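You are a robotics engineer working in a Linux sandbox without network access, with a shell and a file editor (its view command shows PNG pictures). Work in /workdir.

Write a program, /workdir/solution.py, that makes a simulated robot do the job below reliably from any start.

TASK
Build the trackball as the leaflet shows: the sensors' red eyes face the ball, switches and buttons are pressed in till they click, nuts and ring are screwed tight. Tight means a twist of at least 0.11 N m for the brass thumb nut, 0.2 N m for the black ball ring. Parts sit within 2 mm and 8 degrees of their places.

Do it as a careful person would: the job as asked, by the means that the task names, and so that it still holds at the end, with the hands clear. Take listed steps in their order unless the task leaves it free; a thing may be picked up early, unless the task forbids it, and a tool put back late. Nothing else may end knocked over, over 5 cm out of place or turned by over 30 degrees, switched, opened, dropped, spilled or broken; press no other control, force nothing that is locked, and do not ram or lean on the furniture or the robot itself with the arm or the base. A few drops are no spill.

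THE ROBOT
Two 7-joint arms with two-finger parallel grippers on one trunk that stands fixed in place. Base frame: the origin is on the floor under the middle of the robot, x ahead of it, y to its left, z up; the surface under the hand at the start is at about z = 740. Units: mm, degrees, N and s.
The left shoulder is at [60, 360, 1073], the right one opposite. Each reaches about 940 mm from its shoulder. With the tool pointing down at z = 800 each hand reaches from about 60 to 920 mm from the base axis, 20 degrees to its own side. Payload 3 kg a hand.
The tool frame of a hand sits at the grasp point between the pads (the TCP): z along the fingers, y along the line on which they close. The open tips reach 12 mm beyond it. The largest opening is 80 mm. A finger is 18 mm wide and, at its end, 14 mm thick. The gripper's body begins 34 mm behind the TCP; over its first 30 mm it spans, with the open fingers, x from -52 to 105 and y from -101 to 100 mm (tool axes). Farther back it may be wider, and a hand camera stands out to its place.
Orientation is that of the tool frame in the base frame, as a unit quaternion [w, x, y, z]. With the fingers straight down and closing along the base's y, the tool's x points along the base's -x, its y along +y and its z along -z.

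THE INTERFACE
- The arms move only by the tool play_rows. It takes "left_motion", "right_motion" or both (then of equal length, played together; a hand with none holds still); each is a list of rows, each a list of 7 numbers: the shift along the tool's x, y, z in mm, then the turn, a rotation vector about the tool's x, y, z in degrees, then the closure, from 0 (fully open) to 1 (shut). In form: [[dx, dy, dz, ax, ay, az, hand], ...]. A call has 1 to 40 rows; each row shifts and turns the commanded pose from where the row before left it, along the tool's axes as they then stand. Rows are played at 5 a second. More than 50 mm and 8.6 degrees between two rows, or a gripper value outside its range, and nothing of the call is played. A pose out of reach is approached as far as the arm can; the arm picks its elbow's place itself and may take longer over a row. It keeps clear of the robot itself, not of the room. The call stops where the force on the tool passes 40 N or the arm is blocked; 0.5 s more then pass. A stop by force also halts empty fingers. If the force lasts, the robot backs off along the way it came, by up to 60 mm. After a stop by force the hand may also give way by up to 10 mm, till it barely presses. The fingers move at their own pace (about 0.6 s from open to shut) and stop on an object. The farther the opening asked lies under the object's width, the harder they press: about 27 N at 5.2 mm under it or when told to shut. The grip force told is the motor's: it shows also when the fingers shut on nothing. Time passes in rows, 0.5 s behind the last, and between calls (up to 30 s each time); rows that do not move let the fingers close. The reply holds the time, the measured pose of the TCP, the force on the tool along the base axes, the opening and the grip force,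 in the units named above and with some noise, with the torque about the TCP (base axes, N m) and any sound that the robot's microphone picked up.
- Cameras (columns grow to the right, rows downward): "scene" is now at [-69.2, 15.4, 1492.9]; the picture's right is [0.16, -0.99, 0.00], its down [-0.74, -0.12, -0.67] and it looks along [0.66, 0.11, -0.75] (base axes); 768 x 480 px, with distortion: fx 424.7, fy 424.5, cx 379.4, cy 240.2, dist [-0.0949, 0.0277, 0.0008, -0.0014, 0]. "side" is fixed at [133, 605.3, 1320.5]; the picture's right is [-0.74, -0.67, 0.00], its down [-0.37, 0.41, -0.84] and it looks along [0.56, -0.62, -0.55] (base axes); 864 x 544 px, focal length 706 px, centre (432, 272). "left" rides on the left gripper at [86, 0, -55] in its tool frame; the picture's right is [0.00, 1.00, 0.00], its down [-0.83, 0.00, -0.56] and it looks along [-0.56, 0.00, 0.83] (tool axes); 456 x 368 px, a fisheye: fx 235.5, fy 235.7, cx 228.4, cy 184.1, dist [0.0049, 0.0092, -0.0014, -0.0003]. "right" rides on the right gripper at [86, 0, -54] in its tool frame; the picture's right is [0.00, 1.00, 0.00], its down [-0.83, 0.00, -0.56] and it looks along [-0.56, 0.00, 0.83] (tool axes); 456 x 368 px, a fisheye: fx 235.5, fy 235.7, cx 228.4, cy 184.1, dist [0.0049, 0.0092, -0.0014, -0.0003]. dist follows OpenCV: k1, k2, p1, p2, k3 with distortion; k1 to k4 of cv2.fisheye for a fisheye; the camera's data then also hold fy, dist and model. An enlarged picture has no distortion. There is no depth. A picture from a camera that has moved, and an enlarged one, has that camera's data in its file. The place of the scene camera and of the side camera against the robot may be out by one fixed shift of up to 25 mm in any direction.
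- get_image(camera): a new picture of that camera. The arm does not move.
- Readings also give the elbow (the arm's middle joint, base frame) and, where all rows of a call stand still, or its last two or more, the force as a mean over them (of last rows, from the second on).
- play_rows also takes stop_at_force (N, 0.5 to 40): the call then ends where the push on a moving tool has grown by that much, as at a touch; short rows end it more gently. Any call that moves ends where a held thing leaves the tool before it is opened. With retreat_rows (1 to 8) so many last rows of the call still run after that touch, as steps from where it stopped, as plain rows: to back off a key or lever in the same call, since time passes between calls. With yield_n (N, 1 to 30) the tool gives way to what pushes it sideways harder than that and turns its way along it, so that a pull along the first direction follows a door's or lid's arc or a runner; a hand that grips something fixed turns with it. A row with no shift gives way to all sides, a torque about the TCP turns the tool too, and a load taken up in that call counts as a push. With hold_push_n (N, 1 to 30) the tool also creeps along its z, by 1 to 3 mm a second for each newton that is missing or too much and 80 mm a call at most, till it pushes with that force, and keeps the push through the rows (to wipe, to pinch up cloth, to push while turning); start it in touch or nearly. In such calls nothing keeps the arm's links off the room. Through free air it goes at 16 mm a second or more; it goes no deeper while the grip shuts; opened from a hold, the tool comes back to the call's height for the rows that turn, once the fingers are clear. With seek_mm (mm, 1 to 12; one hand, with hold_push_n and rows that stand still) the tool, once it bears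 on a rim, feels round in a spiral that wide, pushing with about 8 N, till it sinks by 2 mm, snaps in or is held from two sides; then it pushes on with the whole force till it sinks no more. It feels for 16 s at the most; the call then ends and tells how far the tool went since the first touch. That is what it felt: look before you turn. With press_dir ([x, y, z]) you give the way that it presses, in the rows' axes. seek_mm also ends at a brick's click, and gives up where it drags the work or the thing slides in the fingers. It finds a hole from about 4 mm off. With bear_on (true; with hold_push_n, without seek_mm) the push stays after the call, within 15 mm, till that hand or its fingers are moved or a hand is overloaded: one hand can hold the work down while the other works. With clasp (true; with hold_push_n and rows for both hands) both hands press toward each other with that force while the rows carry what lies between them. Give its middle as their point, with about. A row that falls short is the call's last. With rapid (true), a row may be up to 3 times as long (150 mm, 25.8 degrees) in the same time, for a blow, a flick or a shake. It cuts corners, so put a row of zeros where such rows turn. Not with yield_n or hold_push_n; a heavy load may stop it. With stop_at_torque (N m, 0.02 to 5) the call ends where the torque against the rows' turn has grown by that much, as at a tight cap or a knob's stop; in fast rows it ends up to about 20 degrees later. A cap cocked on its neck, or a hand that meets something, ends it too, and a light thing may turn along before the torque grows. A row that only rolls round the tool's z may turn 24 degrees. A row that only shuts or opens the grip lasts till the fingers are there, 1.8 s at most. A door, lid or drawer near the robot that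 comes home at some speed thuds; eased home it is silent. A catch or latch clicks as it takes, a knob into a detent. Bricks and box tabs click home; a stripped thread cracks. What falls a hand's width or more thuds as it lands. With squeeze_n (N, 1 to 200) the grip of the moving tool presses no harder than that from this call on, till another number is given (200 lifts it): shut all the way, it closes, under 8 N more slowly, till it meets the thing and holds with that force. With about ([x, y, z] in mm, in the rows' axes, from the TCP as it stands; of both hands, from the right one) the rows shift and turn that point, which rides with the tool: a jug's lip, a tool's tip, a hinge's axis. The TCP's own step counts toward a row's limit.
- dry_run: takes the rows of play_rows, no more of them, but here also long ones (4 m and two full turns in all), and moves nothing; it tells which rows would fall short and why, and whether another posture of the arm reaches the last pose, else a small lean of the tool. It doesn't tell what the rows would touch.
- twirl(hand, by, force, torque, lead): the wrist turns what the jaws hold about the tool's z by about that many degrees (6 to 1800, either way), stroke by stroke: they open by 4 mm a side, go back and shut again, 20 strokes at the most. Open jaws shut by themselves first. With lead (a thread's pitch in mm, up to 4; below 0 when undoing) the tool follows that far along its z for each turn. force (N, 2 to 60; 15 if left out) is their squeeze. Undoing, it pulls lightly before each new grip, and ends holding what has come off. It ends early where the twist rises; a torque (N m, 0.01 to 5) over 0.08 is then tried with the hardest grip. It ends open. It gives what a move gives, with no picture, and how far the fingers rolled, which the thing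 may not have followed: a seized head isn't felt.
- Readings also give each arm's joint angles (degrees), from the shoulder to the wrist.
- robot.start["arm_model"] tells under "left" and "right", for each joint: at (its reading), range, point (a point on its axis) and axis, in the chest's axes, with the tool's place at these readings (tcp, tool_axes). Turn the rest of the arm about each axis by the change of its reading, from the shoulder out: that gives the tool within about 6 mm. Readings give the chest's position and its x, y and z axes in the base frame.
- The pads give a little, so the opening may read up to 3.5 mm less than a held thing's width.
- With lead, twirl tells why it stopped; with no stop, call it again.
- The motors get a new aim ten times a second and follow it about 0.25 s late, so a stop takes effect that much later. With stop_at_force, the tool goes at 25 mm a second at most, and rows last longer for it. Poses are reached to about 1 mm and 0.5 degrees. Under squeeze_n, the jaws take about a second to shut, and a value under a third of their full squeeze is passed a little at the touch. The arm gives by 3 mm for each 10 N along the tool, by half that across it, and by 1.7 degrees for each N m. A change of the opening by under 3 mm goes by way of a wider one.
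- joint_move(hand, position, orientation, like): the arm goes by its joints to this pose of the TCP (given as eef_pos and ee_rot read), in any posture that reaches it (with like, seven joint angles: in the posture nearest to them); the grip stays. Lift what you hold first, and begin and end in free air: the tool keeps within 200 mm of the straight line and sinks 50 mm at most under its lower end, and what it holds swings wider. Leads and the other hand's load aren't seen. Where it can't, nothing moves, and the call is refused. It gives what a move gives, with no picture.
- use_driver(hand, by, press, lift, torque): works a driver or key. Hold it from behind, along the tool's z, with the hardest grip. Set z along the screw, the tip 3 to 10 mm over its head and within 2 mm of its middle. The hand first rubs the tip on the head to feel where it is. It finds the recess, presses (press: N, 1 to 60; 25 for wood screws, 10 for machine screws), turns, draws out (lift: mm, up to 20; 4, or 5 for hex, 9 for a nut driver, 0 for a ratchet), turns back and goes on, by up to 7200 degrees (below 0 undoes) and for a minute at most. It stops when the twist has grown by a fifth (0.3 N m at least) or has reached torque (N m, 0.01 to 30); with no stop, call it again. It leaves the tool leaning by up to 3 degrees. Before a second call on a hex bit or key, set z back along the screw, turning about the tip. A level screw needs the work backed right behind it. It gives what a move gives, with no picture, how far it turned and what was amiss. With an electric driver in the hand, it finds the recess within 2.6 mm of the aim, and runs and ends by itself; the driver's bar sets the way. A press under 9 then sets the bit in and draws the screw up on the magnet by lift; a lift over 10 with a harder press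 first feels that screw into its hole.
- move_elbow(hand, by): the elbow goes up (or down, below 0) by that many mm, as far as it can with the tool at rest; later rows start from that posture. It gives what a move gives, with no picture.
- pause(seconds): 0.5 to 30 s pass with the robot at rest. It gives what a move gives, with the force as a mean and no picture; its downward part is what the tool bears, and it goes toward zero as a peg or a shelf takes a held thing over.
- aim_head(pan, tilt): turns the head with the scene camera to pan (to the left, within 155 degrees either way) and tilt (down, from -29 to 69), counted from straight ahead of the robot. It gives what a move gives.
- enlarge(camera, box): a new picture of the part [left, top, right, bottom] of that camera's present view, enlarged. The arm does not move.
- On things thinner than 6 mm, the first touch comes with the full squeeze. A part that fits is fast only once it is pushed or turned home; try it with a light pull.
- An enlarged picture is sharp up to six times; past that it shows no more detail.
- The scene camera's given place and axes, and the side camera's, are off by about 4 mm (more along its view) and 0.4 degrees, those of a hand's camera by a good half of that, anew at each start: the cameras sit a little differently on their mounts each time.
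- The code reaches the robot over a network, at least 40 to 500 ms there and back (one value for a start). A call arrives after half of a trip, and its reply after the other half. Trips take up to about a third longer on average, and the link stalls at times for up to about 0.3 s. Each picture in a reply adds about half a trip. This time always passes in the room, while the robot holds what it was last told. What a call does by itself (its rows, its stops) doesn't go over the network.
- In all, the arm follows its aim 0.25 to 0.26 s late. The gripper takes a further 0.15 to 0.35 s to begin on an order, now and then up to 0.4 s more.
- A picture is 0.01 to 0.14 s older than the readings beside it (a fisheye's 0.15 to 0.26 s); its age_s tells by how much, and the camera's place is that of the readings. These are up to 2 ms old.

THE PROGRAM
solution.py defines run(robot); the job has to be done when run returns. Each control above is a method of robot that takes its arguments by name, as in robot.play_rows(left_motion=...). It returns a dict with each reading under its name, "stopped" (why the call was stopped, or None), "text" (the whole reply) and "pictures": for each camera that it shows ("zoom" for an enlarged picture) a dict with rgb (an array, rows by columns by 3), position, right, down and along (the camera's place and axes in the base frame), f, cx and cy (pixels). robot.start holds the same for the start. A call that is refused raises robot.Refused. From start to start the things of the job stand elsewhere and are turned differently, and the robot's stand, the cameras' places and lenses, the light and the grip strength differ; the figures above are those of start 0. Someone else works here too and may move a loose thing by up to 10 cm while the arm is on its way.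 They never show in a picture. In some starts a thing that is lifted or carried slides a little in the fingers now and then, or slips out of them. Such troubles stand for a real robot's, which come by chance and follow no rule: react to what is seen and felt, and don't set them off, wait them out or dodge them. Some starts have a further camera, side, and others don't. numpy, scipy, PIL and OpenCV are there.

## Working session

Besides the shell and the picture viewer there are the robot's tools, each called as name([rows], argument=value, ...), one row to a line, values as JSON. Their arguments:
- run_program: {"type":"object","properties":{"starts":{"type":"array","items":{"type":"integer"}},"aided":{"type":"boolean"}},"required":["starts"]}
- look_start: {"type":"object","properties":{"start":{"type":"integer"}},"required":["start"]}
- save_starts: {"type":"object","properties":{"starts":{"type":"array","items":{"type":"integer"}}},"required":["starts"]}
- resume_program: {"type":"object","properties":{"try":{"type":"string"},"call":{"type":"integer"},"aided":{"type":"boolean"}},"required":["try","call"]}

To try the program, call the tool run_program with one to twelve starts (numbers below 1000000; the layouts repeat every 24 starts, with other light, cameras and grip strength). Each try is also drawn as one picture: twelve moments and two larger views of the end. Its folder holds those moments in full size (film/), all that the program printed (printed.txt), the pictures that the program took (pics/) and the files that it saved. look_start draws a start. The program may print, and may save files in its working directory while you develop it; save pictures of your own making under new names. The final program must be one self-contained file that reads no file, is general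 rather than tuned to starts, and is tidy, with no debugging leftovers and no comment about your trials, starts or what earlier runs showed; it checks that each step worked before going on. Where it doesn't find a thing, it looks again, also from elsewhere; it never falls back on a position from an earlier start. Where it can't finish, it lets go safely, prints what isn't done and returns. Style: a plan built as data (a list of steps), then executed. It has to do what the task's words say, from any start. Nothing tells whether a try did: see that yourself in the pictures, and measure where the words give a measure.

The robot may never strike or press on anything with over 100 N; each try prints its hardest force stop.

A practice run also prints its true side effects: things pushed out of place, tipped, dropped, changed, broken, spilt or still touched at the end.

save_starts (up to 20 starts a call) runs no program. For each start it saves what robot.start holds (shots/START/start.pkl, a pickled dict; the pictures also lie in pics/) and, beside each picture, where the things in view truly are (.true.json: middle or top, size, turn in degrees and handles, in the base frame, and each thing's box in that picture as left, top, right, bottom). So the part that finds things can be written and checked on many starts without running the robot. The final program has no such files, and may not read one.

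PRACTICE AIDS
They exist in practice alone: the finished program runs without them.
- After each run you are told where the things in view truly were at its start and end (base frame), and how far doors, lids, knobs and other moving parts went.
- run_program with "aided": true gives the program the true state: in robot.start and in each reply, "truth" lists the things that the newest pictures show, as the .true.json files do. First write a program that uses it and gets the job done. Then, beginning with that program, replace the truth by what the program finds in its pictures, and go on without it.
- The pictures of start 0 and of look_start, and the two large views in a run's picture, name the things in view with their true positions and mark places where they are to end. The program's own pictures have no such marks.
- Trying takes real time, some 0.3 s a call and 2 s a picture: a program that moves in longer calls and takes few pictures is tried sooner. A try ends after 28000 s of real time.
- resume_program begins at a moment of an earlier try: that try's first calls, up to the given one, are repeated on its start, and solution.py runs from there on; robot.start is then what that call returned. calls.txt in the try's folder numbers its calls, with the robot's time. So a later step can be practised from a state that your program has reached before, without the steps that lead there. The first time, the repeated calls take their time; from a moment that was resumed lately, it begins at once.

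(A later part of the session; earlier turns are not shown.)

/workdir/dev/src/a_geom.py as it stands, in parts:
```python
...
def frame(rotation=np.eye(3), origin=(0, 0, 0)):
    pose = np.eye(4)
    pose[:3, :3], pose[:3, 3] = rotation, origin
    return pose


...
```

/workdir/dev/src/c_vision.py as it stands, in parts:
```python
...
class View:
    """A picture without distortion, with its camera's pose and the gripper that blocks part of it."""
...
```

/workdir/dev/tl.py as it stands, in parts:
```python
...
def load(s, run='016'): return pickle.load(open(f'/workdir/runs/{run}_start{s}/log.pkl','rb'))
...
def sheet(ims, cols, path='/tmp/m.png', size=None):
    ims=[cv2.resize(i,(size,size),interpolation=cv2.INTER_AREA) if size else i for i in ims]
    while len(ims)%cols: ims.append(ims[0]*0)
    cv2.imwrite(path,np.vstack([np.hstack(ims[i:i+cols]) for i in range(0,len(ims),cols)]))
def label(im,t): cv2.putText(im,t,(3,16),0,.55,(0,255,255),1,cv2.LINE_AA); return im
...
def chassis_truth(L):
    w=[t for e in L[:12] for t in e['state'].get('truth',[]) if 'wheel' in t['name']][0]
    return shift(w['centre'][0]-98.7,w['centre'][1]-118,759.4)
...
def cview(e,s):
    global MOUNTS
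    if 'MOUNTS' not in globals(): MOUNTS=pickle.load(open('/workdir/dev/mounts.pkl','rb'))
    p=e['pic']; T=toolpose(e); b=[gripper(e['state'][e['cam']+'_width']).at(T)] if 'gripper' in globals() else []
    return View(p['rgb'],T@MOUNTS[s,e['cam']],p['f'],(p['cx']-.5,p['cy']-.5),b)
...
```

View /workdir/start0/pics/000_side.png

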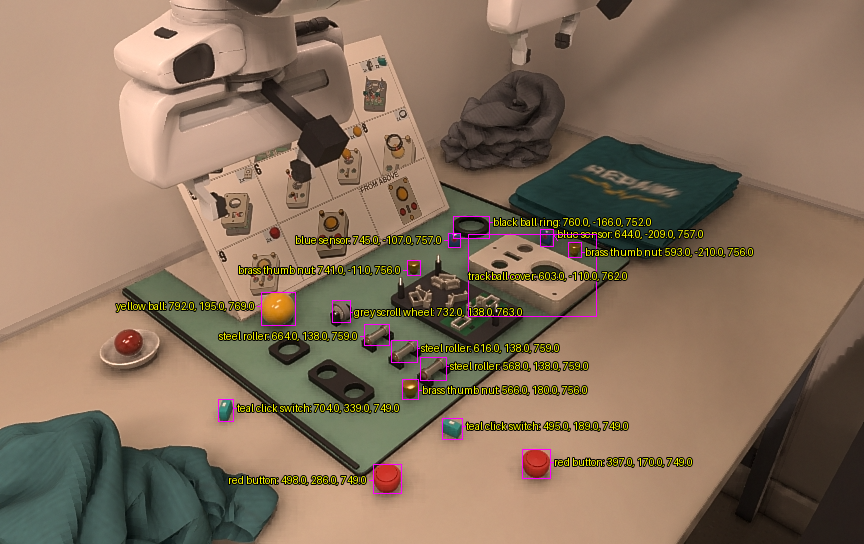

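```bash
cd /workdir/dev; cat e13.py; cat e10.py; cat e11.py; cat e12.py; cat pm.py | head -60; ls /workdir /workdir/runs
```

```text
SH = {'left': np.array([60, 360, 1073.]), 'right': np.array([60, -360, 1073.])}
def reach(h, p, R):
    z = R[:, 2]; d = p-207*z-SH[h]; a = d@z; return np.hypot(a, np.linalg.norm(d-a*z)-88)
def leaned(h, p, yaw):
    az = np.degrees(np.arctan2(*(p-SH[h])[[1, 0]]))
    for lean in range(0, 31, 3):
        R = Rz(az)@Ry(-lean)@Rz(yaw)@R0
        if reach(h, p, R) < 708: break
    a = Rot.from_matrix(R@R0).as_euler('ZYX', degrees=True); a[0] += 360*np.round((az+yaw-a[0])/360); return a
def run(robot):
    x = Z(robot); things = []
    def note(r):
        for t in r.get('truth', []):
            for u in things:
                if u['name'] == t['name'] and np.linalg.norm(np.array(u['centre'])-t['centre']) < 15: break
            else: things.append(t)
    call = x.call
    def logged(name, **k):
        r = call(name, **k); x.last['truth'] = r.get('truth', []); return r
    x.call = logged
    note(robot.start); x.keep('scene', robot.start['pictures']['scene'], 'start')
    SV = {'left': [600, 240, 1100], 'right': [600, -200, 1100]}
    for h in SV: x.mv(h, SV[h], [0, 12], still=1)
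    x.call('aim_head', pan=3, tilt=47)
    pic = x.img('scene', 'scene'); note(x.last)
    cov = [t for t in things if 'wheel' in t['name']][0]; Bc = np.array([cov['centre'][0]-99, cov['centre'][1]-118, 759.4])
    for du, dv in ((-120, -170), (-120, 200), (100, -170), (100, 200)): x.zoom('scene', pic, Bc+[du, dv, -10], 130, 'scenez'); note(x.last)
    for h, sg in (('left', 1), ('right', -1)):
        pic = x.img(h, 'survey'); note(x.last)
        for du in (-130, 100):
            for dv in (30+sg*40, 30+sg*290): x.zoom(h, pic, Bc+[du, dv, -10], 95, 'tile'); note(x.last)
        for w in (70, 20):
            x.fingers(h, w); x.fingers(h, w, n=2); x.snap(h, x.pose(h)[0], 120 if w == 70 else 70, f'fingers{w}')
    parts = [t for t in things if any(n in t['name'] for n in ('roller', 'sensor', 'wheel', 'cover', 'yellow ball', 'click switch', 'thumb nut', 'ball ring', 'red button')) and abs(t['centre'][1]) < 600]
    print([(t['name'], t['centre']) for t in things if t not in parts]); print(len(parts))
    for h, sg in (('left', 1), ('right', -1)):
        x.mv('left' if h == 'right' else 'right', [480, -sg*380, 1050], [0])
        az = np.degrees(np.arctan2(*(Bc-SH[h])[[1, 0]]))
        for k, (yaw, pitch, dist) in enumerate([(0, 15, 200), (sg*-80, 15, 180), (sg*-160, 10, 180), (sg*70, 15, 180), (0, -12, 190)]):
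            p = look_pos(Bc, dist, az+yaw, pitch)
            x.mv(h, p, [az+yaw, pitch], width=60, still=2); x.snap(h, Bc, 115, f'base{k}')
            if k in (0, 2): x.snap(h, x.pose(h)[0], 120, 'fingers60')
        mine = [t for t in parts if (t['centre'][1] > Bc[1]-20) == (h == 'left') and ('roller' not in t['name'] or abs(t['centre'][0]-Bc[0]) < 40)]
        while mine:
            t = min(mine, key=lambda t: np.linalg.norm(x.pose(h)[0]-t['centre'])); mine.remove(t); P = np.array(t['centre']); size = max(t['size'])
            up = 150 if size > 100 else 85; half = {158: 125, 58: 70, 44: 60}.get(size, 50); tag = t['name'].split()[-1]
            first = -55 if x.cmd[h][1][0] < np.degrees(np.arctan2(*(P-SH[h])[[1, 0]])) else 55
            for k, (yaw, z) in enumerate([(first, up), (-first, up), (-first, 75 if size > 100 else 45)]):
                p = P+[0, 0, z]
                if k == 0: x.mv(h, np.r_[x.cmd[h][0][:2], max(p[2], x.cmd[h][0][2], 850)], x.cmd[h][1])
                x.mv(h, p, leaned(h, p, yaw), width=70, still=2); x.snap(h, P, half if k < 2 else half*1.25, f'{tag}{k}'); x.log[-1]['part'] = t
        x.rel(h, [-40, 0, 120])
    x.save()
def full(r): return ' | '.join(x for x in r['text'].split('\n') if not x.startswith(('left_', 'right_', 'chest', 'head', 'truth', 'time')))[:90]
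def truth(x, h, P):
    r = x.call('get_image', camera=h); out = []
    for t in r.get('truth', []):
        if 'nut' in t['name'] and np.linalg.norm(np.array(t['centre'])-P) < 10 or 'chassis' in t['name']: out.append((t['centre'], t['yaw']))
    return out
def run(robot):
    x = Z(robot); h = 'left'
    T = np.array([697, 57, 793.9])
    x.mv(h, T+[0, 0, 60], [60], width=30); x.mv(h, T+[0, 0, 9], [60], step=10, stop_at_force=8)
    print(truth(x, h, T))
    x.fingers(h, 0, squeeze_n=200)
    for j in range(5):
        r = x.mv(h, x.cmd[h][0], [x.cmd[h][1][0]+(5 if j else -20)], astep=2); print('loosen', r['left_torque'], x.angles(h)[0].round(1), truth(x, h, T))
    for j in range(9):
        r = x.mv(h, x.cmd[h][0], [x.cmd[h][1][0]-5], astep=2); print('tighten', r['left_torque'], x.angles(h)[0].round(1), truth(x, h, T))
    for deep in (14, 11.5, 9, 6.5, 4):
        x.fingers(h, 26); x.mv(h, T+[0, 0, deep], [60], step=4); x.fingers(h, 0); tq = []
        for j in range(10):
            r = x.mv(h, x.cmd[h][0], [x.cmd[h][1][0]-6], astep=6); tq.append(r['left_torque'][2])
        res = []
        for lim in (0.1, 0.12, 0.14, 0.16, 0.18, 0.22):
            x.fingers(h, 26); x.mv(h, T+[0, 0, deep], [60], step=4); x.fingers(h, 0)
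            r = x.mv(h, x.cmd[h][0], [30], astep=2, stop_at_torque=lim); res.append((lim, round(60-x.angles(h)[0])))
            if not r['stopped']: break
        print('deep', deep, 'w', r['left_width'], 'mean tq', np.mean(tq).round(3), tq, res, truth(x, h, T))
def full(r): return ' | '.join(x for x in r['text'].split('\n') if not x.startswith(('left_', 'right_', 'chest', 'head', 'truth', 'time')))[:90]
def truth(x, h):
    r = x.call('get_image', camera='side'); out = []
    for t in r.get('truth', []):
        if 'ring' in t['name'] or 'chassis' in t['name']: out.append((t['centre'], t['yaw']))
    return out
def run(robot):
    x = Z(robot); B = np.array([632., 17.6, 759.4]); Rb = Rz(1)
    x.mv('left', [480, 380, 1050], [0]); h = 'right'
    x.mv(h, [760, -166, 900], [0])
    x.pick(h, [760, -166, 752], 0, 8.2, 74, 'ring')
    C = B+Rb@[26, 0, 30.5]
    x.mv(h, C+[0, 0, 80], [200])
    x.insert(h, C, 200, 8.2, 'ring', force=5, over=0, hover=22)
    print(truth(x, h))
    for j in range(6):
        x.fingers(h, 0)
        r = x.call('play_rows', right_motion=[[0, 0, 0, 0, 0, 15, 1]]*18, stop_at_torque=0.1, hold_push_n=5); x.show(h, f'stroke{j}', r); print(truth(x, h))
        x.sync(h)
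        if r['stopped']: break
        x.fingers(h, 64); p = x.cmd[h][0].copy(); x.rel(h, [0, 0, 20]); x.mv(h, p+[0, 0, 20], [200]); x.mv(h, p, [200], step=8, stop_at_force=8)
    for tq in (0.15, 0.2, 0.25, 0.3, 0.35):
        x.fingers(h, 62); p = x.cmd[h][0].copy(); x.rel(h, [0, 0, 20]); x.mv(h, p+[0, 0, 20], [20]); x.mv(h, p, [20], step=8, stop_at_force=8); x.fingers(h, 0)
        r = x.call('play_rows', right_motion=[[0, 0, 0, 0, 0, 3, 1]]*20, stop_at_torque=tq, hold_push_n=12); x.show(h, f'tq{tq}', r); print(truth(x, h)); x.sync(h)
    x.leave(h, 62, C, 'ring')
    x.mv(h, [480, -380, 1050], [0]); h = 'left'
    for i, (P, v) in enumerate([([397, 170, 749], -30), ([498, 286, 749], 30)]):
        x.mv(h, np.array(P)+[0, 0, 120], [0])
        x.pick(h, P, 0, 11.5, 42, f'button{i}')
        T = B+Rb@[-34, v, 25.5+1.4]
        x.insert(h, T, 0, 11.5, f'button{i}', force=15, over=3)
        x.leave(h, 36, T, f'button{i}')
    x.save()
def truth(x, h, n):
    r = x.call('get_image', camera='side'); out = []
    for t in r.get('truth', []):
        if n in t['name'] or 'chassis' in t['name']: out.append((t['centre'], t['yaw']))
    return out
def run(robot):
    x = Z(robot); B = np.array([632.3, 17.8, 759.4]); Rb = Rz(0.7); h = 'left'
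    for v in (30, -30):
        T = B+Rb@[-34, v, 37+12]
        x.mv(h, T+[0, 0, 30], [0], width=0); x.mv(h, T+[0, 0, 5], [0], step=10)
        for f in (5, 10, 15, 20, 25):
            r = x.mv(h, T-[0, 0, 12], [0], step=2, stop_at_force=f); x.show(h, f'press{f}', r); print(truth(x, h, 'button'))
            if 'snap' in r['text'] and f > 10: break
        x.rel(h, [0, 0, 30])
    C = B+Rb@[26, 0, 38.7]
    x.mv(h, C+[0, 0, 40], [20], width=66)
    for tq in (0.35, 0.4, 0.45, 0.5, 0.6, 0.8):
        x.mv(h, C+[0, 0, 20], [20]); x.mv(h, C, [20], step=8, stop_at_force=8); x.fingers(h, 0)
        r = x.call('play_rows', left_motion=[[0, 0, 0, 0, 0, 3, 1]]*14, stop_at_torque=tq, hold_push_n=12); x.show(h, f'tq{tq}', r); print(truth(x, h, 'ring')); x.sync(h)
        x.fingers(h, 62); x.rel(h, [0, 0, 20])
from tl import *
def bevel(hx,hy,z0,z1,b): return np.vstack([box(-hx+b,hx-b,-hy+b,hy-b,z0,z1),box(-hx,hx,-hy+b,hy-b,z0+b,z1-b),box(-hx+b,hx-b,-hy,hy,z0+b,z1-b)])
def disc(r,z,x=0,y=0,n=24): return lathe((r,z-.1),(r,z),sides=n)+(x,y,0)
P={}
P['sensor']=(lambda x,_:[(bevel(x['a'],x['b'],-x['c'],x['c'],x['bv']),'blue'),
   (np.array([(u,v,x['c']+z) for u,v in((-x['d'],x['e']),(x['d'],x['e']),(0,-x['f'])) for z in (0,.1)]),'light'),
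   (moved(shift(0,-x['b'],x['ez'])@turn(X,90),lathe((x['er'],0),(x['er'],x['eh']),sides=16)),'red')],dict(a=8.92,b=3.92,c=10.2,bv=0.43,d=4.05,e=2.6,f=3.05,ez=3.7,er=3.8,eh=0.5))
P['switch']=(lambda x,_:[(bevel(x['a'],x['b'],-x['c0'],x['c1'],.3),'teal'),(box(-x['d'],x['d'],-x['e'],x['e'],x['c1'],x['f']),'light')],dict(a=9.9,b=4.9,c0=7,c1=7,d=2.4,e=1.45,f=8.6))
P['button']=(lambda x,_:[(lathe((x['a']-x['ab'],-x['z0']),(x['a'],-x['z0']+x['ab']),(x['a'],x['z1'])),'red'),(lathe((x['c']-.3,x['z1']),(x['c'],x['z1']+.3),(x['c'],x['z2']),(x['c2'],x['z3']),sides=32),'red'),(disc(x['g'],x['z3']+.1),'light')],dict(a=11.60,ab=1.39,z0=8.46,z1=-1.53,c=13.84,z2=7.32,c2=12.56,g=10.23,z3=8.75))
P['nut']=(lambda x,_:[(lathe((x['a'],-x['z0']),(x['a'],x['z1'])),'yellow'),(lathe((x['a'],x['z1']),(x['c'],x['z3']),(x['c'],x['z2']),(x['c2'],9)),'yellow')],dict(a=5.87,z0=9.,z1=-2.80,z3=-0.99,c=8.91,z2=7.79,c2=4.87))
P['ring']=(lambda x,_:[(lathe((x['a'],-5),(x['a'],x['z']),(x['g']+1,x['z2']),sides=48),'black'),(disc(x['g'],x['z2']+.1,n=40),'gap')],dict(a=29.2,z=3,z2=5,g=21))
from scipy.spatial import ConvexHull
k=np.arange(300)+.5; zz=1-k/150; SPH=np.c_[np.sqrt(1-zz**2)*np.cos(k*2.399963),np.sqrt(1-zz**2)*np.sin(k*2.399963),zz]
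P['ball']=(lambda x,_:[(SPH*x['a'],'yellow')],dict(a=21.9))
P['roller']=(lambda x,_:[(lathe((x['a'],-x['c']),(x['a'],x['c'])),'grey')]+[(lathe((x['b']-x['v'],s*x['c']),(x['b'],s*(x['c']+x['v'])),(x['b'],s*(x['d']-x['v'])),(x['b']-x['v'],s*x['d'])),'grey') for s in(1,-1)],dict(a=5.00,b=6.97,c=11.18,d=15.88,v=0.29))
P['wheel']=(lambda x,_:[(lathe((x['a']-x['v'],-x['c']),(x['a'],x['v']-x['c']),(x['a'],x['c']-x['v']),(x['a']-x['v'],x['c']),sides=32),'grey'),(lathe((x['b'],-x['d']),(x['b'],x['d']),sides=12),'light')]+[(disc(x['h'],x['c']+.1)*(1,1,s),'raised'[:0]+'white') for s in (1,-1)],dict(a=14,b=2.5,c=4.5,d=10.8,v=1,h=9.5))
P['cover']=(lambda x,_:[(slab(x['a'],x['b'],x['r'],-x['h'],0),'white'),(disc(x['bh'],x['cz']+.1,x['bu'],n=40),'hole'),(lathe((x['cr'],0),(x['cr'],x['cz']),sides=32)+(x['bu'],0,0),'unseen')]+[(disc(x['sr'],.1,u,v,12),'hole') for u,v in STUDS]+[(disc(x['kr'],.1,u,v),'hole') for u,v in SOCKETS]+[(box(-x['sx'],x['sx'],-x['sy'],x['sy'],0,.1)+(-34,0,0),'hole')],dict(a=79.08,b=51.08,r=9.09,h=23.43,bh=22.70,cz=3.39,bu=26.1,cr=24.50,sr=2.97,kr=12.14,sx=14.41,sy=6.02))
def lean_set(step):
    out=[np.eye(4),turn(X,180)]
    for t in np.arange(step,179,step):
        n=int(round(360*np.sin(np.radians(t))/step))
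        out+=[turn(Z,a)@turn(X,t) for a in np.arange(n)*360/n]
    return out
FLIPS=[np.eye(4),turn(X,180),turn(Y,180),turn(Z,180)]
def turns(name):
    if name in('sensor','switch'): return [s@r for r in (np.eye(4),turn(X,90),turn(Y,90)) for s in spins(10,180)]+[l@s for l in lean_set(22.5) if .99>l[2,2]>-.01 for s in spins(22.5,180)]
    if name in('nut','button'): return lean_set(15)
    if name in('roller','wheel'): return [s@turn(X,90) for s in spins(10,180)]
    if name=='cover': return spins(5)
    return [np.eye(4)]
def locate(name,V,guess,scenery=()):
    S=Shape(P[name][0](P[name][1],0)); big=name=='cover'
    c=search(V,S,turns(name),grid(guess,(12,12,8),3 if big else 1.3),3 if big else 1.3,4)
    fits=[refine(V,S,p,(5,5,5,15,15,15),(6,4,2,1,.7) if big else (2.5,2,1.2,.6),scenery) for p in c]
    b=max(fits,key=lambda f:f.merit)
    if name in('sensor','switch'):
        fits=[refine(V,S,b.pose@f,(5,5,5,15,15,15),(1.2,.6)) for f in FLIPS]; b=max(fits,key=lambda f:f.merit)
    return b,fits,S
if __name__=='__main__':
    rng=np.random.default_rng(0)
    for name in sys.argv[1:]:
        items=[]; ims=[]; t0=time.time(); n=0; Q=[]; Dd=[]
        for s,V,t,E in closeups(name):
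            if name=='roller' and n%3: n+=1; continue
            n+=1
            g=np.array(t['centre'])+rng.uniform(-5,5,3)+((0,0,11) if name=='cover' else 0)
            b,fits,S=locate(name,V[:2],g); tilt=angle(b.pose[:3,2],Z)
            f3=refine(V[2:],S,b.pose,(1,1,.1,.1,.1,1),(1.2,.6)); d=b.pose[:3,3]-t['centre']; Q.append(b.quality); Dd.append(np.r_[d,(f3.pose-b.pose)[:2,3]])
            bad=abs(tilt-(90 if name in('roller','wheel') else t['tilt']))>3 and name!='ball' or b.quality<.7 or abs(d[:2]).max()>1.3
            if bad or t['tilt']>15 and name not in('roller','wheel','ball'): print(name,s,'BAD' if bad else '',d,round(tilt,1),t['tilt'],round(b.quality,2),[round(f.merit) for f in fits])
            if bad or not ims: ims+=[label(draw(v,S.at(b.pose)),f'{name}{s} {b.quality:.2f}') for v in V[:2]]
            if not bad: items+=[(v,b.pose,0) for v in V[:2]]
        print(name,'q',np.mean(Q).round(2),np.min(Q).round(2),'d',np.median(Dd,0),np.std(Dd,0),'t',round((time.time()-t0)/len(Q),2))
        x=tune(items,P[name][0],P[name][1],list(P[name][1]),(1.2,.7),verbose=False); print('   ',{k:round(float(v),2) for k,v in x.items()})
        sheet(ims[:8],2,f'/tmp/{name}.png')
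/workdir:
dev
pics
runs
shots
solution.py
start0

/workdir/runs:
002_start0
003_start0
004_start0
005_start0
006_start0
007_start0
008_start0
009_start0
010_start0
011_start0
012_start0
013_start0
014_start0
015_start0
016_start0
016_start1
016_start10
016_start11
016_start2
016_start3
016_start4
016_start5
016_start6
016_start7
016_start8
016_start9
```

```bash
cd /workdir; cat runs/016_start1/printed.txt | head -60; ls runs/016_start1 | head; ls shots | head -30
```

```text
[]
16
calls.txt
film
film.png
log.pkl
pics
printed.txt
solution.py
0
1
10
11
2
3
4
5
6
7
8
9
```

```bash
cd /workdir/dev; python -c "
from tl import *
L=load(1)
for e in L[:24]: print(e['tag'],e['cam'],e['pic']['rgb'].shape,round(e['pic']['f']),e['state'][ 'left_eef_pos'],e['state']['right_eef_pos'])
print(L[0]['state'].keys())
for s in range(12):
    L=load(s); seen=[]
    for e in L[:22]:
        for t in e['state'].get('truth',[]):
            if not any(u['name']==t['name'] and norm(np.array(u['centre'])-t['centre'])<15 for u in seen): seen.append(t)
    C=chassis_truth(L)[:3,3]
    print(s,C,[(t['name'].split()[-1],*np.round(t['centre']).astype(int).tolist(),t['tilt']) for t in seen if t['tilt']>3 and 'roller' not in t['name'] and 'wheel' not in t['name']])
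"

```

```text
start scene (480, 768, 3) 346 [582.1, 352.3, 1067.6] [535.1, -240.2, 1001.8]
scene scene (480, 768, 3) 346 [599.6, 240.7, 1100.7] [599.7, -201.3, 1100.8]
scenez scene (480, 768, 3) 987 [599.6, 240.7, 1100.7] [599.7, -201.3, 1100.8]
scenez scene (480, 768, 3) 986 [599.6, 240.7, 1100.7] [599.7, -201.3, 1100.8]
scenez scene (480, 768, 3) 989 [599.6, 240.7, 1100.7] [599.7, -201.3, 1100.8]
scenez scene (480, 768, 3) 994 [599.6, 240.7, 1100.7] [599.7, -201.3, 1100.8]
survey left (368, 456, 3) 236 [599.6, 240.7, 1100.7] [599.7, -201.3, 1100.8]
tile left (456, 456, 3) 347 [599.6, 240.7, 1100.7] [599.7, -201.3, 1100.8]
tile left (456, 456, 3) 387 [599.6, 240.7, 1100.7] [599.7, -201.3, 1100.8]
tile left (456, 456, 3) 448 [599.6, 240.7, 1100.7] [599.7, -201.3, 1100.8]
tile left (456, 456, 3) 481 [599.6, 240.7, 1100.7] [599.7, -201.3, 1100.8]
fingers70 left (456, 456, 3) 316 [599.6, 240.7, 1100.7] [599.7, -201.3, 1100.8]
fingers20 left (456, 456, 3) 638 [599.6, 240.7, 1100.7] [599.7, -201.3, 1100.8]
survey right (368, 456, 3) 236 [599.6, 240.7, 1100.7] [599.7, -201.3, 1100.8]
tile right (456, 456, 3) 220 [599.6, 240.7, 1100.7] [599.7, -201.3, 1100.8]
tile right (456, 456, 3) 414 [599.6, 240.7, 1100.7] [599.7, -201.3, 1100.8]
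tile right (456, 456, 3) 403 [599.6, 240.7, 1100.7] [599.7, -201.3, 1100.8]
tile right (456, 456, 3) 502 [599.6, 240.7, 1100.7] [599.7, -201.3, 1100.8]
fingers70 right (456, 456, 3) 316 [599.6, 240.7, 1100.7] [599.7, -201.3, 1100.8]
fingers20 right (456, 456, 3) 638 [599.6, 240.7, 1100.7] [599.7, -201.3, 1100.8]
base0 left (456, 456, 3) 405 [636.0, 20.1, 875.2] [478.8, -381.0, 1048.6]
fingers60 left (456, 456, 3) 316 [636.0, 20.1, 875.2] [478.8, -381.0, 1048.6]
base1 left (456, 456, 3) 404 [629.6, 8.4, 853.3] [478.8, -381.0, 1048.5]
base2 left (456, 456, 3) 405 [630.9, 20.4, 854.0] [478.8, -381.0, 1048.6]
dict_keys(['stopped', 'time', 'left_eef_pos', 'left_ee_rot', 'left_force', 'left_torque', 'left_width', 'left_grasp_force', 'left_joint angles', 'left_elbow', 'right_eef_pos', 'right_ee_rot', 'right_force', 'right_torque', 'right_width', 'right_grasp_force', 'right_joint angles', 'right_elbow', 'chest position', 'chest axes', 'head pan, tilt', 'truth'])
0 [633.3  20.  759.4] [('ball', 792, 195, 769, 95)]
1 [633.3  20.  759.4] [('cover', 518, -115, 761, 4), ('button', 508, 22, 754, 50)]
2 [633.3  20.  759.4] [('nut', 490, -9, 749, 90)]
3 [633.3 -80.  759.4] [('sensor', 500, 23, 749, 90)]
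4 [633.3  20.  759.4] [('button', 511, 71, 752, 23)]
5 [633.3 -80.  759.4] [('button', 653, 181, 758, 8)]
6 [633.3 -80.  759.4] []
7 [633.3 120.  759.4] [('button', 501, 219, 754, 90)]
8 [633.3 -80.  759.4] [('sensor', 503, -131, 744, 90), ('button', 511, 176, 752, 23)]
9 [683.3 120.  759.4] [('button', 809, 381, 757, 6), ('button', 555, 118, 753, 71)]
10 [633.3 -80.  759.4] []
11 [633.3 -80.  759.4] [('switch', 512, -129, 752, 24)]
```

```bash
cd /workdir; cat dev/e4.py; cat runs/006_start0/printed.txt | head -90; grep -h "hover err" runs/*/printed.txt
```

```text
def run(robot):
    x = Y(robot)
    B = np.array([633.5, 20, 760.])
    x.mv('right', [480, -380, 1050], [0])
    x.mv('left', [640, 20, 830], [0], still=2)
    rec = []
    def step(rows, tag, img=False, **k):
        global cmd
        r = x.call('play_rows', left_motion=[list(map(float, w))+[0]*(7-len(w)) for w in rows], **k)
        p, R = x.pose('left'); rec.append((tag, rows, p, R, r['left_joint angles'], r['time']))
        if img:
            r = x.call('enlarge', camera='left', box=[153, 75, 303, 225]); x.keep('left', r['pictures']['zoom'], tag)
    step([[0]], 'z', True)
    for i in range(12): step([[0.25]], 'x+', True)
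    for i in range(12): step([[-0.25]], 'x-', True)
    for i in range(8): step([[0, 0.25]], 'y+', True)
    for i in range(8): step([[0, -0.25]], 'y-', True)
    for i in range(10): step([[0, 0, 1]], 'z+', True)
    step([[0, 0, -10]], 'up', True)
    for i in range(3):
        step([[0, 0, -10]], 'up', True); step([[0, 0, 10]], 'down', True)
    for i in range(3):
        step([[0, 0, -10]], 'up'); step([[0, 0, 1]]*10, 'slow', True)
    for i in range(3):
        step([[0, 0, -10]], 'up'); step([[0, 0, 2]]*5, 'saf', True, stop_at_force=5)
    for i in range(3):
        step([[0, 0, -10]], 'up'); step([[0, 0, 2]]*5, 'yield', True, yield_n=3)
    pickle.dump(rec, open('rec.pkl', 'wb')); x.save()
   hover err [ 0.1  -0.4   0.5   0.16  0.    0.  ]
   hover err [-0.75 -0.55  0.4  -0.09  0.11  0.03]
   hover err [-0.25 -0.15 -0.5  -0.02 -0.11  0.03]
   hover err [ 0.55 -1.24  0.2  -0.1   0.37  0.18]
   hover err [ 0.55  0.04  0.5   0.2  -0.06 -0.22]
   hover err [ 0.7  -0.8   0.2  -0.34 -0.   -0.11]
   hover err [ 0.7   0.7  -0.2   0.    0.08  0.08]
   hover err [-0.2  -0.6  -0.3   0.08 -0.    0.16]
   hover err [-0.15 -1.14  0.2  -0.   -0.3   0.17]
   hover err [1.15 0.34 0.3  0.09 0.36 0.02]
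   hover err [ 0.9  -1.4   0.7  -0.23  0.    0.  ]
   hover err [ 0.    0.8  -0.8  -0.16  0.16 -0.  ]
   hover err [ 1.    0.1  -0.9   0.16 -0.24 -0.08]
   hover err [-0.8  -0.9  -0.5  -0.34  0.    0.23]
   hover err [ 0.6  -0.2  -0.1  -0.23  0.    0.34]
   hover err [ 0.   -0.9  -0.8   0.34 -0.12  0.23]
   hover err [ 0.27 -0.45 -0.9   0.21  0.2  -0.16]
   hover err [-0.5  -0.25  0.7   0.11 -0.23 -0.  ]
   hover err [-0.3  -0.15 -0.5   0.04  0.21  0.15]
   hover err [-0.43  0.09 -0.2   0.11 -0.    0.11]
   hover err [-0.58  0.9  -0.3  -0.23 -0.11 -0.11]
```

```bash
cd /workdir; ls runs/00[3-6]_start0; f=$(ls runs/*/rec.pkl | head -1); python -c "
import pickle,numpy as np
from scipy.spatial.transform import Rotation as R
np.set_printoptions(precision=2,suppress=True,linewidth=200)
rec=pickle.load(open('$f','rb')); c=np.array([640,20,830.])
for t,rows,p,Rm,j,tm in rec:
    for w in rows:
        w=list(w)+[0]*3; c=c+np.array([-w[0],w[1],-w[2]])
    print(t,c,p-c,R.from_matrix(Rm@np.diag([-1,1,-1.])).as_rotvec(degrees=True),j)
"
```

```text
runs/003_start0:
calls.txt
film
film.png
log.pkl
pics
printed.txt
solution.py

runs/004_start0:
L
calls.txt
film
film.png
log.pkl
pics
printed.txt
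solution.py

runs/005_start0:
L
calls.txt
film
film.png
log.pkl
pics
printed.txt
solution.py

runs/006_start0:
calls.txt
film
film.png
log.pkl
pics
printed.txt
rec.pkl
solution.py
z [640.  20. 830.] [-0.3 -0.1  0. ] [0. 0. 0.] [24.9, 39.6, 6.2, 98.2, -5.8, 42.6, 33.9]
x+ [639.75  20.   830.  ] [-0.05  0.    0.  ] [0. 0. 0.] [24.9, 39.6, 6.2, 98.2, -5.8, 42.6, 33.9]
x+ [639.5  20.  830. ] [ 0.2 -0.1  0. ] [0. 0. 0.] [24.9, 39.6, 6.2, 98.2, -5.8, 42.6, 33.9]
x+ [639.25  20.   830.  ] [0.45 0.   0.  ] [0. 0. 0.] [24.9, 39.6, 6.2, 98.2, -5.8, 42.6, 33.9]
x+ [639.  20. 830.] [0.7 0.  0. ] [0. 0. 0.] [24.9, 39.6, 6.2, 98.2, -5.8, 42.6, 33.9]
x+ [638.75  20.   830.  ] [ 1.05 -0.1   1.1 ] [0. 0. 0.] [24.9, 39.4, 6.2, 98.2, -5.8, 42.7, 33.9]
x+ [638.5  20.  830. ] [ 1.2 -0.1  0.9] [0. 0. 0.] [24.9, 39.5, 6.2, 98.2, -5.8, 42.7, 33.9]
x+ [638.25  20.   830.  ] [ 0.65 -0.1   1.2 ] [0. 0. 0.] [24.9, 39.3, 6.2, 98.4, -5.8, 42.6, 33.9]
x+ [638.  20. 830.] [1.1 0.2 0.9] [0. 0. 0.] [24.9, 39.4, 6.2, 98.4, -5.8, 42.6, 33.9]
x+ [637.75  20.   830.  ] [1.35 0.2  0.9 ] [0. 0. 0.] [24.9, 39.4, 6.2, 98.4, -5.8, 42.6, 33.9]
x+ [637.5  20.  830. ] [0.5 0.1 1. ] [0. 0. 0.] [24.9, 39.3, 6.2, 98.6, -5.8, 42.5, 34.0]
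x+ [637.25  20.   830.  ] [0.85 0.2  0.9 ] [0. 0. 0.] [24.9, 39.3, 6.2, 98.6, -5.8, 42.5, 34.0]
x+ [637.  20. 830.] [1.1 0.2 0.9] [0. 0. 0.] [24.9, 39.3, 6.2, 98.6, -5.8, 42.5, 34.0]
x- [637.25  20.   830.  ] [0.85 0.2  0.9 ] [0. 0. 0.] [24.9, 39.3, 6.2, 98.6, -5.8, 42.5, 34.0]
x- [637.5  20.  830. ] [0.6 0.2 0.9] [0. 0. 0.] [24.9, 39.3, 6.2, 98.6, -5.8, 42.5, 34.0]
x- [637.75  20.   830.  ] [0.35 0.2  0.9 ] [0. 0. 0.] [24.9, 39.3, 6.2, 98.6, -5.8, 42.5, 34.0]
x- [638.  20. 830.] [1.1 0.1 0.8] [0. 0. 0.] [24.9, 39.4, 6.2, 98.3, -5.8, 42.6, 33.9]
x- [638.25  20.   830.  ] [0.85 0.1  0.8 ] [0. 0. 0.] [24.9, 39.4, 6.2, 98.4, -5.8, 42.6, 33.9]
x- [638.5  20.  830. ] [0.6 0.1 0.8] [0. 0. 0.] [24.9, 39.4, 6.2, 98.4, -5.8, 42.6, 33.9]
x- [638.75  20.   830.  ] [0.35 0.1  0.8 ] [0. 0. 0.] [24.9, 39.4, 6.2, 98.4, -5.8, 42.6, 33.9]
x- [639.  20. 830.] [0.1 0.1 0.8] [0. 0. 0.] [24.9, 39.4, 6.2, 98.4, -5.8, 42.6, 33.9]
x- [639.25  20.   830.  ] [-0.15  0.1   0.8 ] [0. 0. 0.] [24.9, 39.4, 6.2, 98.4, -5.8, 42.6, 33.9]
x- [639.5  20.  830. ] [0.7 0.3 0.9] [0. 0. 0.] [24.8, 39.5, 6.2, 98.1, -5.8, 42.7, 33.8]
x- [639.75  20.   830.  ] [0.35 0.2  1.  ] [0. 0. 0.] [24.8, 39.5, 6.2, 98.1, -5.8, 42.7, 33.9]
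x- [640.  20. 830.] [0.1 0.3 1. ] [0. 0. 0.] [24.8, 39.5, 6.2, 98.1, -5.8, 42.7, 33.9]
y+ [640.    20.25 830.  ] [0.1  0.05 1.  ] [0. 0. 0.] [24.8, 39.5, 6.2, 98.1, -5.8, 42.7, 33.9]
y+ [640.   20.5 830. ] [ 0.1 -0.2  1. ] [0. 0. 0.] [24.8, 39.5, 6.2, 98.1, -5.8, 42.7, 33.9]
y+ [640.    20.75 830.  ] [ 0.1  -0.45  1.  ] [0. 0. 0.] [24.8, 39.5, 6.2, 98.1, -5.8, 42.7, 33.9]
y+ [640.  21. 830.] [ 0.1 -0.7  1. ] [0. 0. 0.] [24.8, 39.5, 6.2, 98.1, -5.8, 42.7, 33.9]
y+ [640.    21.25 830.  ] [0.   0.25 0.8 ] [0. 0. 0.] [24.8, 39.4, 6.2, 98.3, -5.8, 42.6, 33.8]
y+ [640.   21.5 830. ] [ 0.  -0.1  0.8] [0. 0. 0.] [24.8, 39.4, 6.2, 98.3, -5.8, 42.6, 33.8]
y+ [640.    21.75 830.  ] [ 0.   -0.35  0.8 ] [0. 0. 0.] [24.8, 39.4, 6.2, 98.3, -5.8, 42.6, 33.8]
y+ [640.  22. 830.] [ 0.  -0.6  0.8] [0. 0. 0.] [24.8, 39.4, 6.2, 98.3, -5.8, 42.6, 33.8]
y- [640.    21.75 830.  ] [ 0.   -0.35  0.8 ] [0. 0. 0.] [24.8, 39.4, 6.2, 98.3, -5.8, 42.6, 33.8]
y- [640.   21.5 830. ] [ 0.  -0.1  0.8] [0. 0. 0.] [24.8, 39.4, 6.2, 98.3, -5.8, 42.6, 33.8]
y- [640.    21.25 830.  ] [0.   0.15 0.8 ] [0. 0. 0.] [24.8, 39.4, 6.2, 98.3, -5.8, 42.6, 33.8]
y- [640.  21. 830.] [0.  0.4 0.8] [0. 0. 0.] [24.8, 39.4, 6.2, 98.3, -5.8, 42.6, 33.8]
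y- [640.    20.75 830.  ] [ 0.1  -0.65  1.1 ] [0. 0. 0.] [24.8, 39.5, 6.2, 98.1, -5.8, 42.7, 33.8]
y- [640.   20.5 830. ] [ 0.  -0.3  1. ] [0. 0. 0.] [24.8, 39.5, 6.2, 98.2, -5.8, 42.7, 33.8]
y- [640.    20.25 830.  ] [ 0.   -0.05  1.  ] [0. 0. 0.] [24.8, 39.5, 6.2, 98.2, -5.8, 42.7, 33.8]
y- [640.  20. 830.] [ 0.1  0.3 -0.2] [0. 0. 0.] [24.8, 39.6, 6.1, 98.1, -5.8, 42.6, 33.9]
z+ [640.  20. 829.] [-0.1  0.4 -0.4] [0. 0. 0.] [24.8, 39.7, 6.1, 98.1, -5.8, 42.5, 33.9]
z+ [640.  20. 828.] [0.  0.4 0.8] [0. 0. 0.] [24.8, 39.7, 6.1, 98.1, -5.8, 42.5, 33.9]
z+ [640.  20. 827.] [-0.2  0.4  0.8] [0. 0. 0.] [24.9, 39.8, 6.1, 98.1, -5.8, 42.4, 33.9]
z+ [640.  20. 826.] [0.2 0.3 1. ] [0. 0. 0.] [24.9, 39.9, 6.1, 98.1, -5.8, 42.3, 33.9]
z+ [640.  20. 825.] [0.2 0.4 0.8] [0. 0. 0.] [24.9, 40.0, 6.1, 98.1, -5.8, 42.2, 33.9]
z+ [640.  20. 824.] [ 0.5 -0.3  0.6] [0. 0. 0.] [24.9, 40.2, 6.1, 97.9, -5.9, 42.2, 33.9]
z+ [640.  20. 823.] [ 0.4 -0.1  0.3] [0. 0. 0.] [24.9, 40.4, 6.1, 97.9, -5.9, 42.1, 33.9]
z+ [640.  20. 822.] [0.4 0.1 0.9] [0. 0. 0.] [24.9, 40.5, 6.1, 97.9, -5.9, 42.0, 33.9]
z+ [640.  20. 821.] [0.4 0.  0.6] [0. 0. 0.] [24.9, 40.6, 6.0, 97.9, -5.9, 41.9, 33.9]
z+ [640.  20. 820.] [0.4 0.1 0.7] [0. 0. 0.] [24.9, 40.7, 6.0, 97.8, -5.9, 41.8, 33.9]
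up [640.  20. 830.] [0.3 0.3 0.2] [0. 0. 0.] [24.8, 39.6, 6.1, 98.1, -5.8, 42.6, 33.8]
up [640.  20. 840.] [0.1 0.6 0.5] [0. 0. 0.] [24.8, 38.5, 6.2, 98.3, -5.6, 43.6, 33.7]
down [640.  20. 830.] [0.8 0.  1. ] [0. 0. 0.] [24.9, 39.6, 6.1, 98.0, -5.7, 42.8, 33.8]
up [640.  20. 840.] [0.4 0.3 0.2] [0. 0. 0.] [24.8, 38.5, 6.2, 98.2, -5.6, 43.6, 33.7]
down [640.  20. 830.] [0.7 0.1 0.8] [0. 0. 0.] [24.9, 39.6, 6.1, 98.0, -5.7, 42.8, 33.8]
up [640.  20. 840.] [0.5 0.3 1. ] [0. 0. 0.] [24.8, 38.5, 6.2, 98.2, -5.6, 43.7, 33.7]
down [640.  20. 830.] [1.  0.2 0.9] [0. 0. 0.] [24.9, 39.6, 6.1, 97.9, -5.7, 42.8, 33.8]
up [640.  20. 840.] [0.5 0.6 0.4] [0. 0. 0.] [24.8, 38.5, 6.2, 98.2, -5.6, 43.6, 33.7]
slow [640.  20. 830.] [-0.1  0.4  1. ] [0. 0. 0.] [24.9, 39.5, 6.1, 98.2, -5.7, 42.7, 33.8]
up [640.  20. 840.] [ 0.2  0.5 -0.2] [0. 0. 0.] [24.8, 38.6, 6.2, 98.3, -5.6, 43.5, 33.7]
slow [640.  20. 830.] [0.2 0.1 0.4] [0. 0. 0.] [24.9, 39.6, 6.0, 98.1, -5.7, 42.7, 33.8]
up [640.  20. 840.] [0.2 0.4 0.3] [0. 0. 0.] [24.9, 38.5, 6.1, 98.2, -5.6, 43.6, 33.7]
slow [640.  20. 830.] [0.  0.2 0.6] [0. 0. 0.] [25.0, 39.5, 6.0, 98.1, -5.7, 42.6, 33.8]
up [640.  20. 840.] [0.1 0.2 0.8] [0. 0. 0.] [24.9, 38.4, 6.1, 98.3, -5.5, 43.6, 33.7]
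saf [640.  20. 830.] [ 0.   0.2 -0.2] [0. 0. 0.] [25.0, 39.6, 6.0, 98.1, -5.7, 42.6, 33.8]
up [640.  20. 840.] [0.3 0.3 0.3] [0. 0. 0.] [24.9, 38.5, 6.1, 98.2, -5.5, 43.5, 33.7]
saf [640.  20. 830.] [0.4 0.  0.2] [0. 0. 0.] [25.0, 39.7, 6.0, 98.0, -5.6, 42.7, 33.8]
up [640.  20. 840.] [0.3 0.3 0.1] [0. 0. 0.] [24.9, 38.6, 6.1, 98.2, -5.5, 43.6, 33.7]
saf [640.  20. 830.] [0.5 0.1 0.2] [0. 0. 0.] [25.0, 39.6, 6.0, 98.0, -5.6, 42.7, 33.8]
up [640.  20. 840.] [ 0.8 -0.1  0.5] [0. 0. 0.] [24.9, 38.6, 6.1, 98.1, -5.5, 43.6, 33.7]
yield [640.  20. 830.] [ 1.1 -0.3  0.9] [0. 0. 0.] [25.0, 39.7, 6.0, 97.8, -5.6, 42.8, 33.7]
up [640.  20. 840.] [ 0.5  0.1 -0.1] [0. 0. 0.] [25.0, 38.6, 6.1, 98.1, -5.5, 43.6, 33.7]
yield [640.  20. 830.] [ 0.6 -0.6  0.7] [0. 0. 0.] [25.1, 39.7, 5.9, 97.9, -5.6, 42.8, 33.8]
up [640.  20. 840.] [ 0.4 -0.5  0.3] [0. 0. 0.] [25.0, 38.6, 6.0, 98.1, -5.5, 43.6, 33.7]
yield [640.  20. 830.] [ 0.8 -0.6  0.8] [0. 0. 0.] [25.1, 39.7, 5.9, 97.8, -5.6, 42.8, 33.8]
```

```bash
cd /workdir/dev; cat > t9.py <<'E'
from tl import *
def mosaic(tiles):
    origin=tiles[0].origin; focal=1.2*(origin[2]-750)
    pose=frame(np.array([[0,-1,0],[-1,0,0],[0,0,-1.]]),origin); size=(1100,800); centre=np.array([550,1.2*(960-origin[0])])
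    rgb=np.zeros((size[1],size[0],3),np.uint8)
    K=lambda f,c: np.array([[f,0,c[0]],[0,f,c[1]],[0,0,1]])
    for t in tiles:
        H=K(focal,centre)@pose[:3,:3].T@t.pose[:3,:3]@inv(K(t.focal,t.centre))
        cv2.warpPerspective(t.rgb,H,size,rgb,cv2.INTER_LINEAR,cv2.BORDER_TRANSPARENT)
    return View(rgb,pose,focal,centre)
if __name__=='__main__':
    ims=[]
    for s in map(int,sys.argv[1:]):
        L=load(s)
        for h in ('left','right'):
            m=mosaic([cview(e,s) for e in L if e['tag']=='tile' and e['cam']==h]); ims.append(label(np.ascontiguousarray(m.rgb[...,::-1]),str(s)))
    sheet([cv2.resize(i,None,fx=.7,fy=.7,interpolation=cv2.INTER_AREA) for i in ims],2)
E
python t9.py 1 5 9
```

```text
(no output)
```

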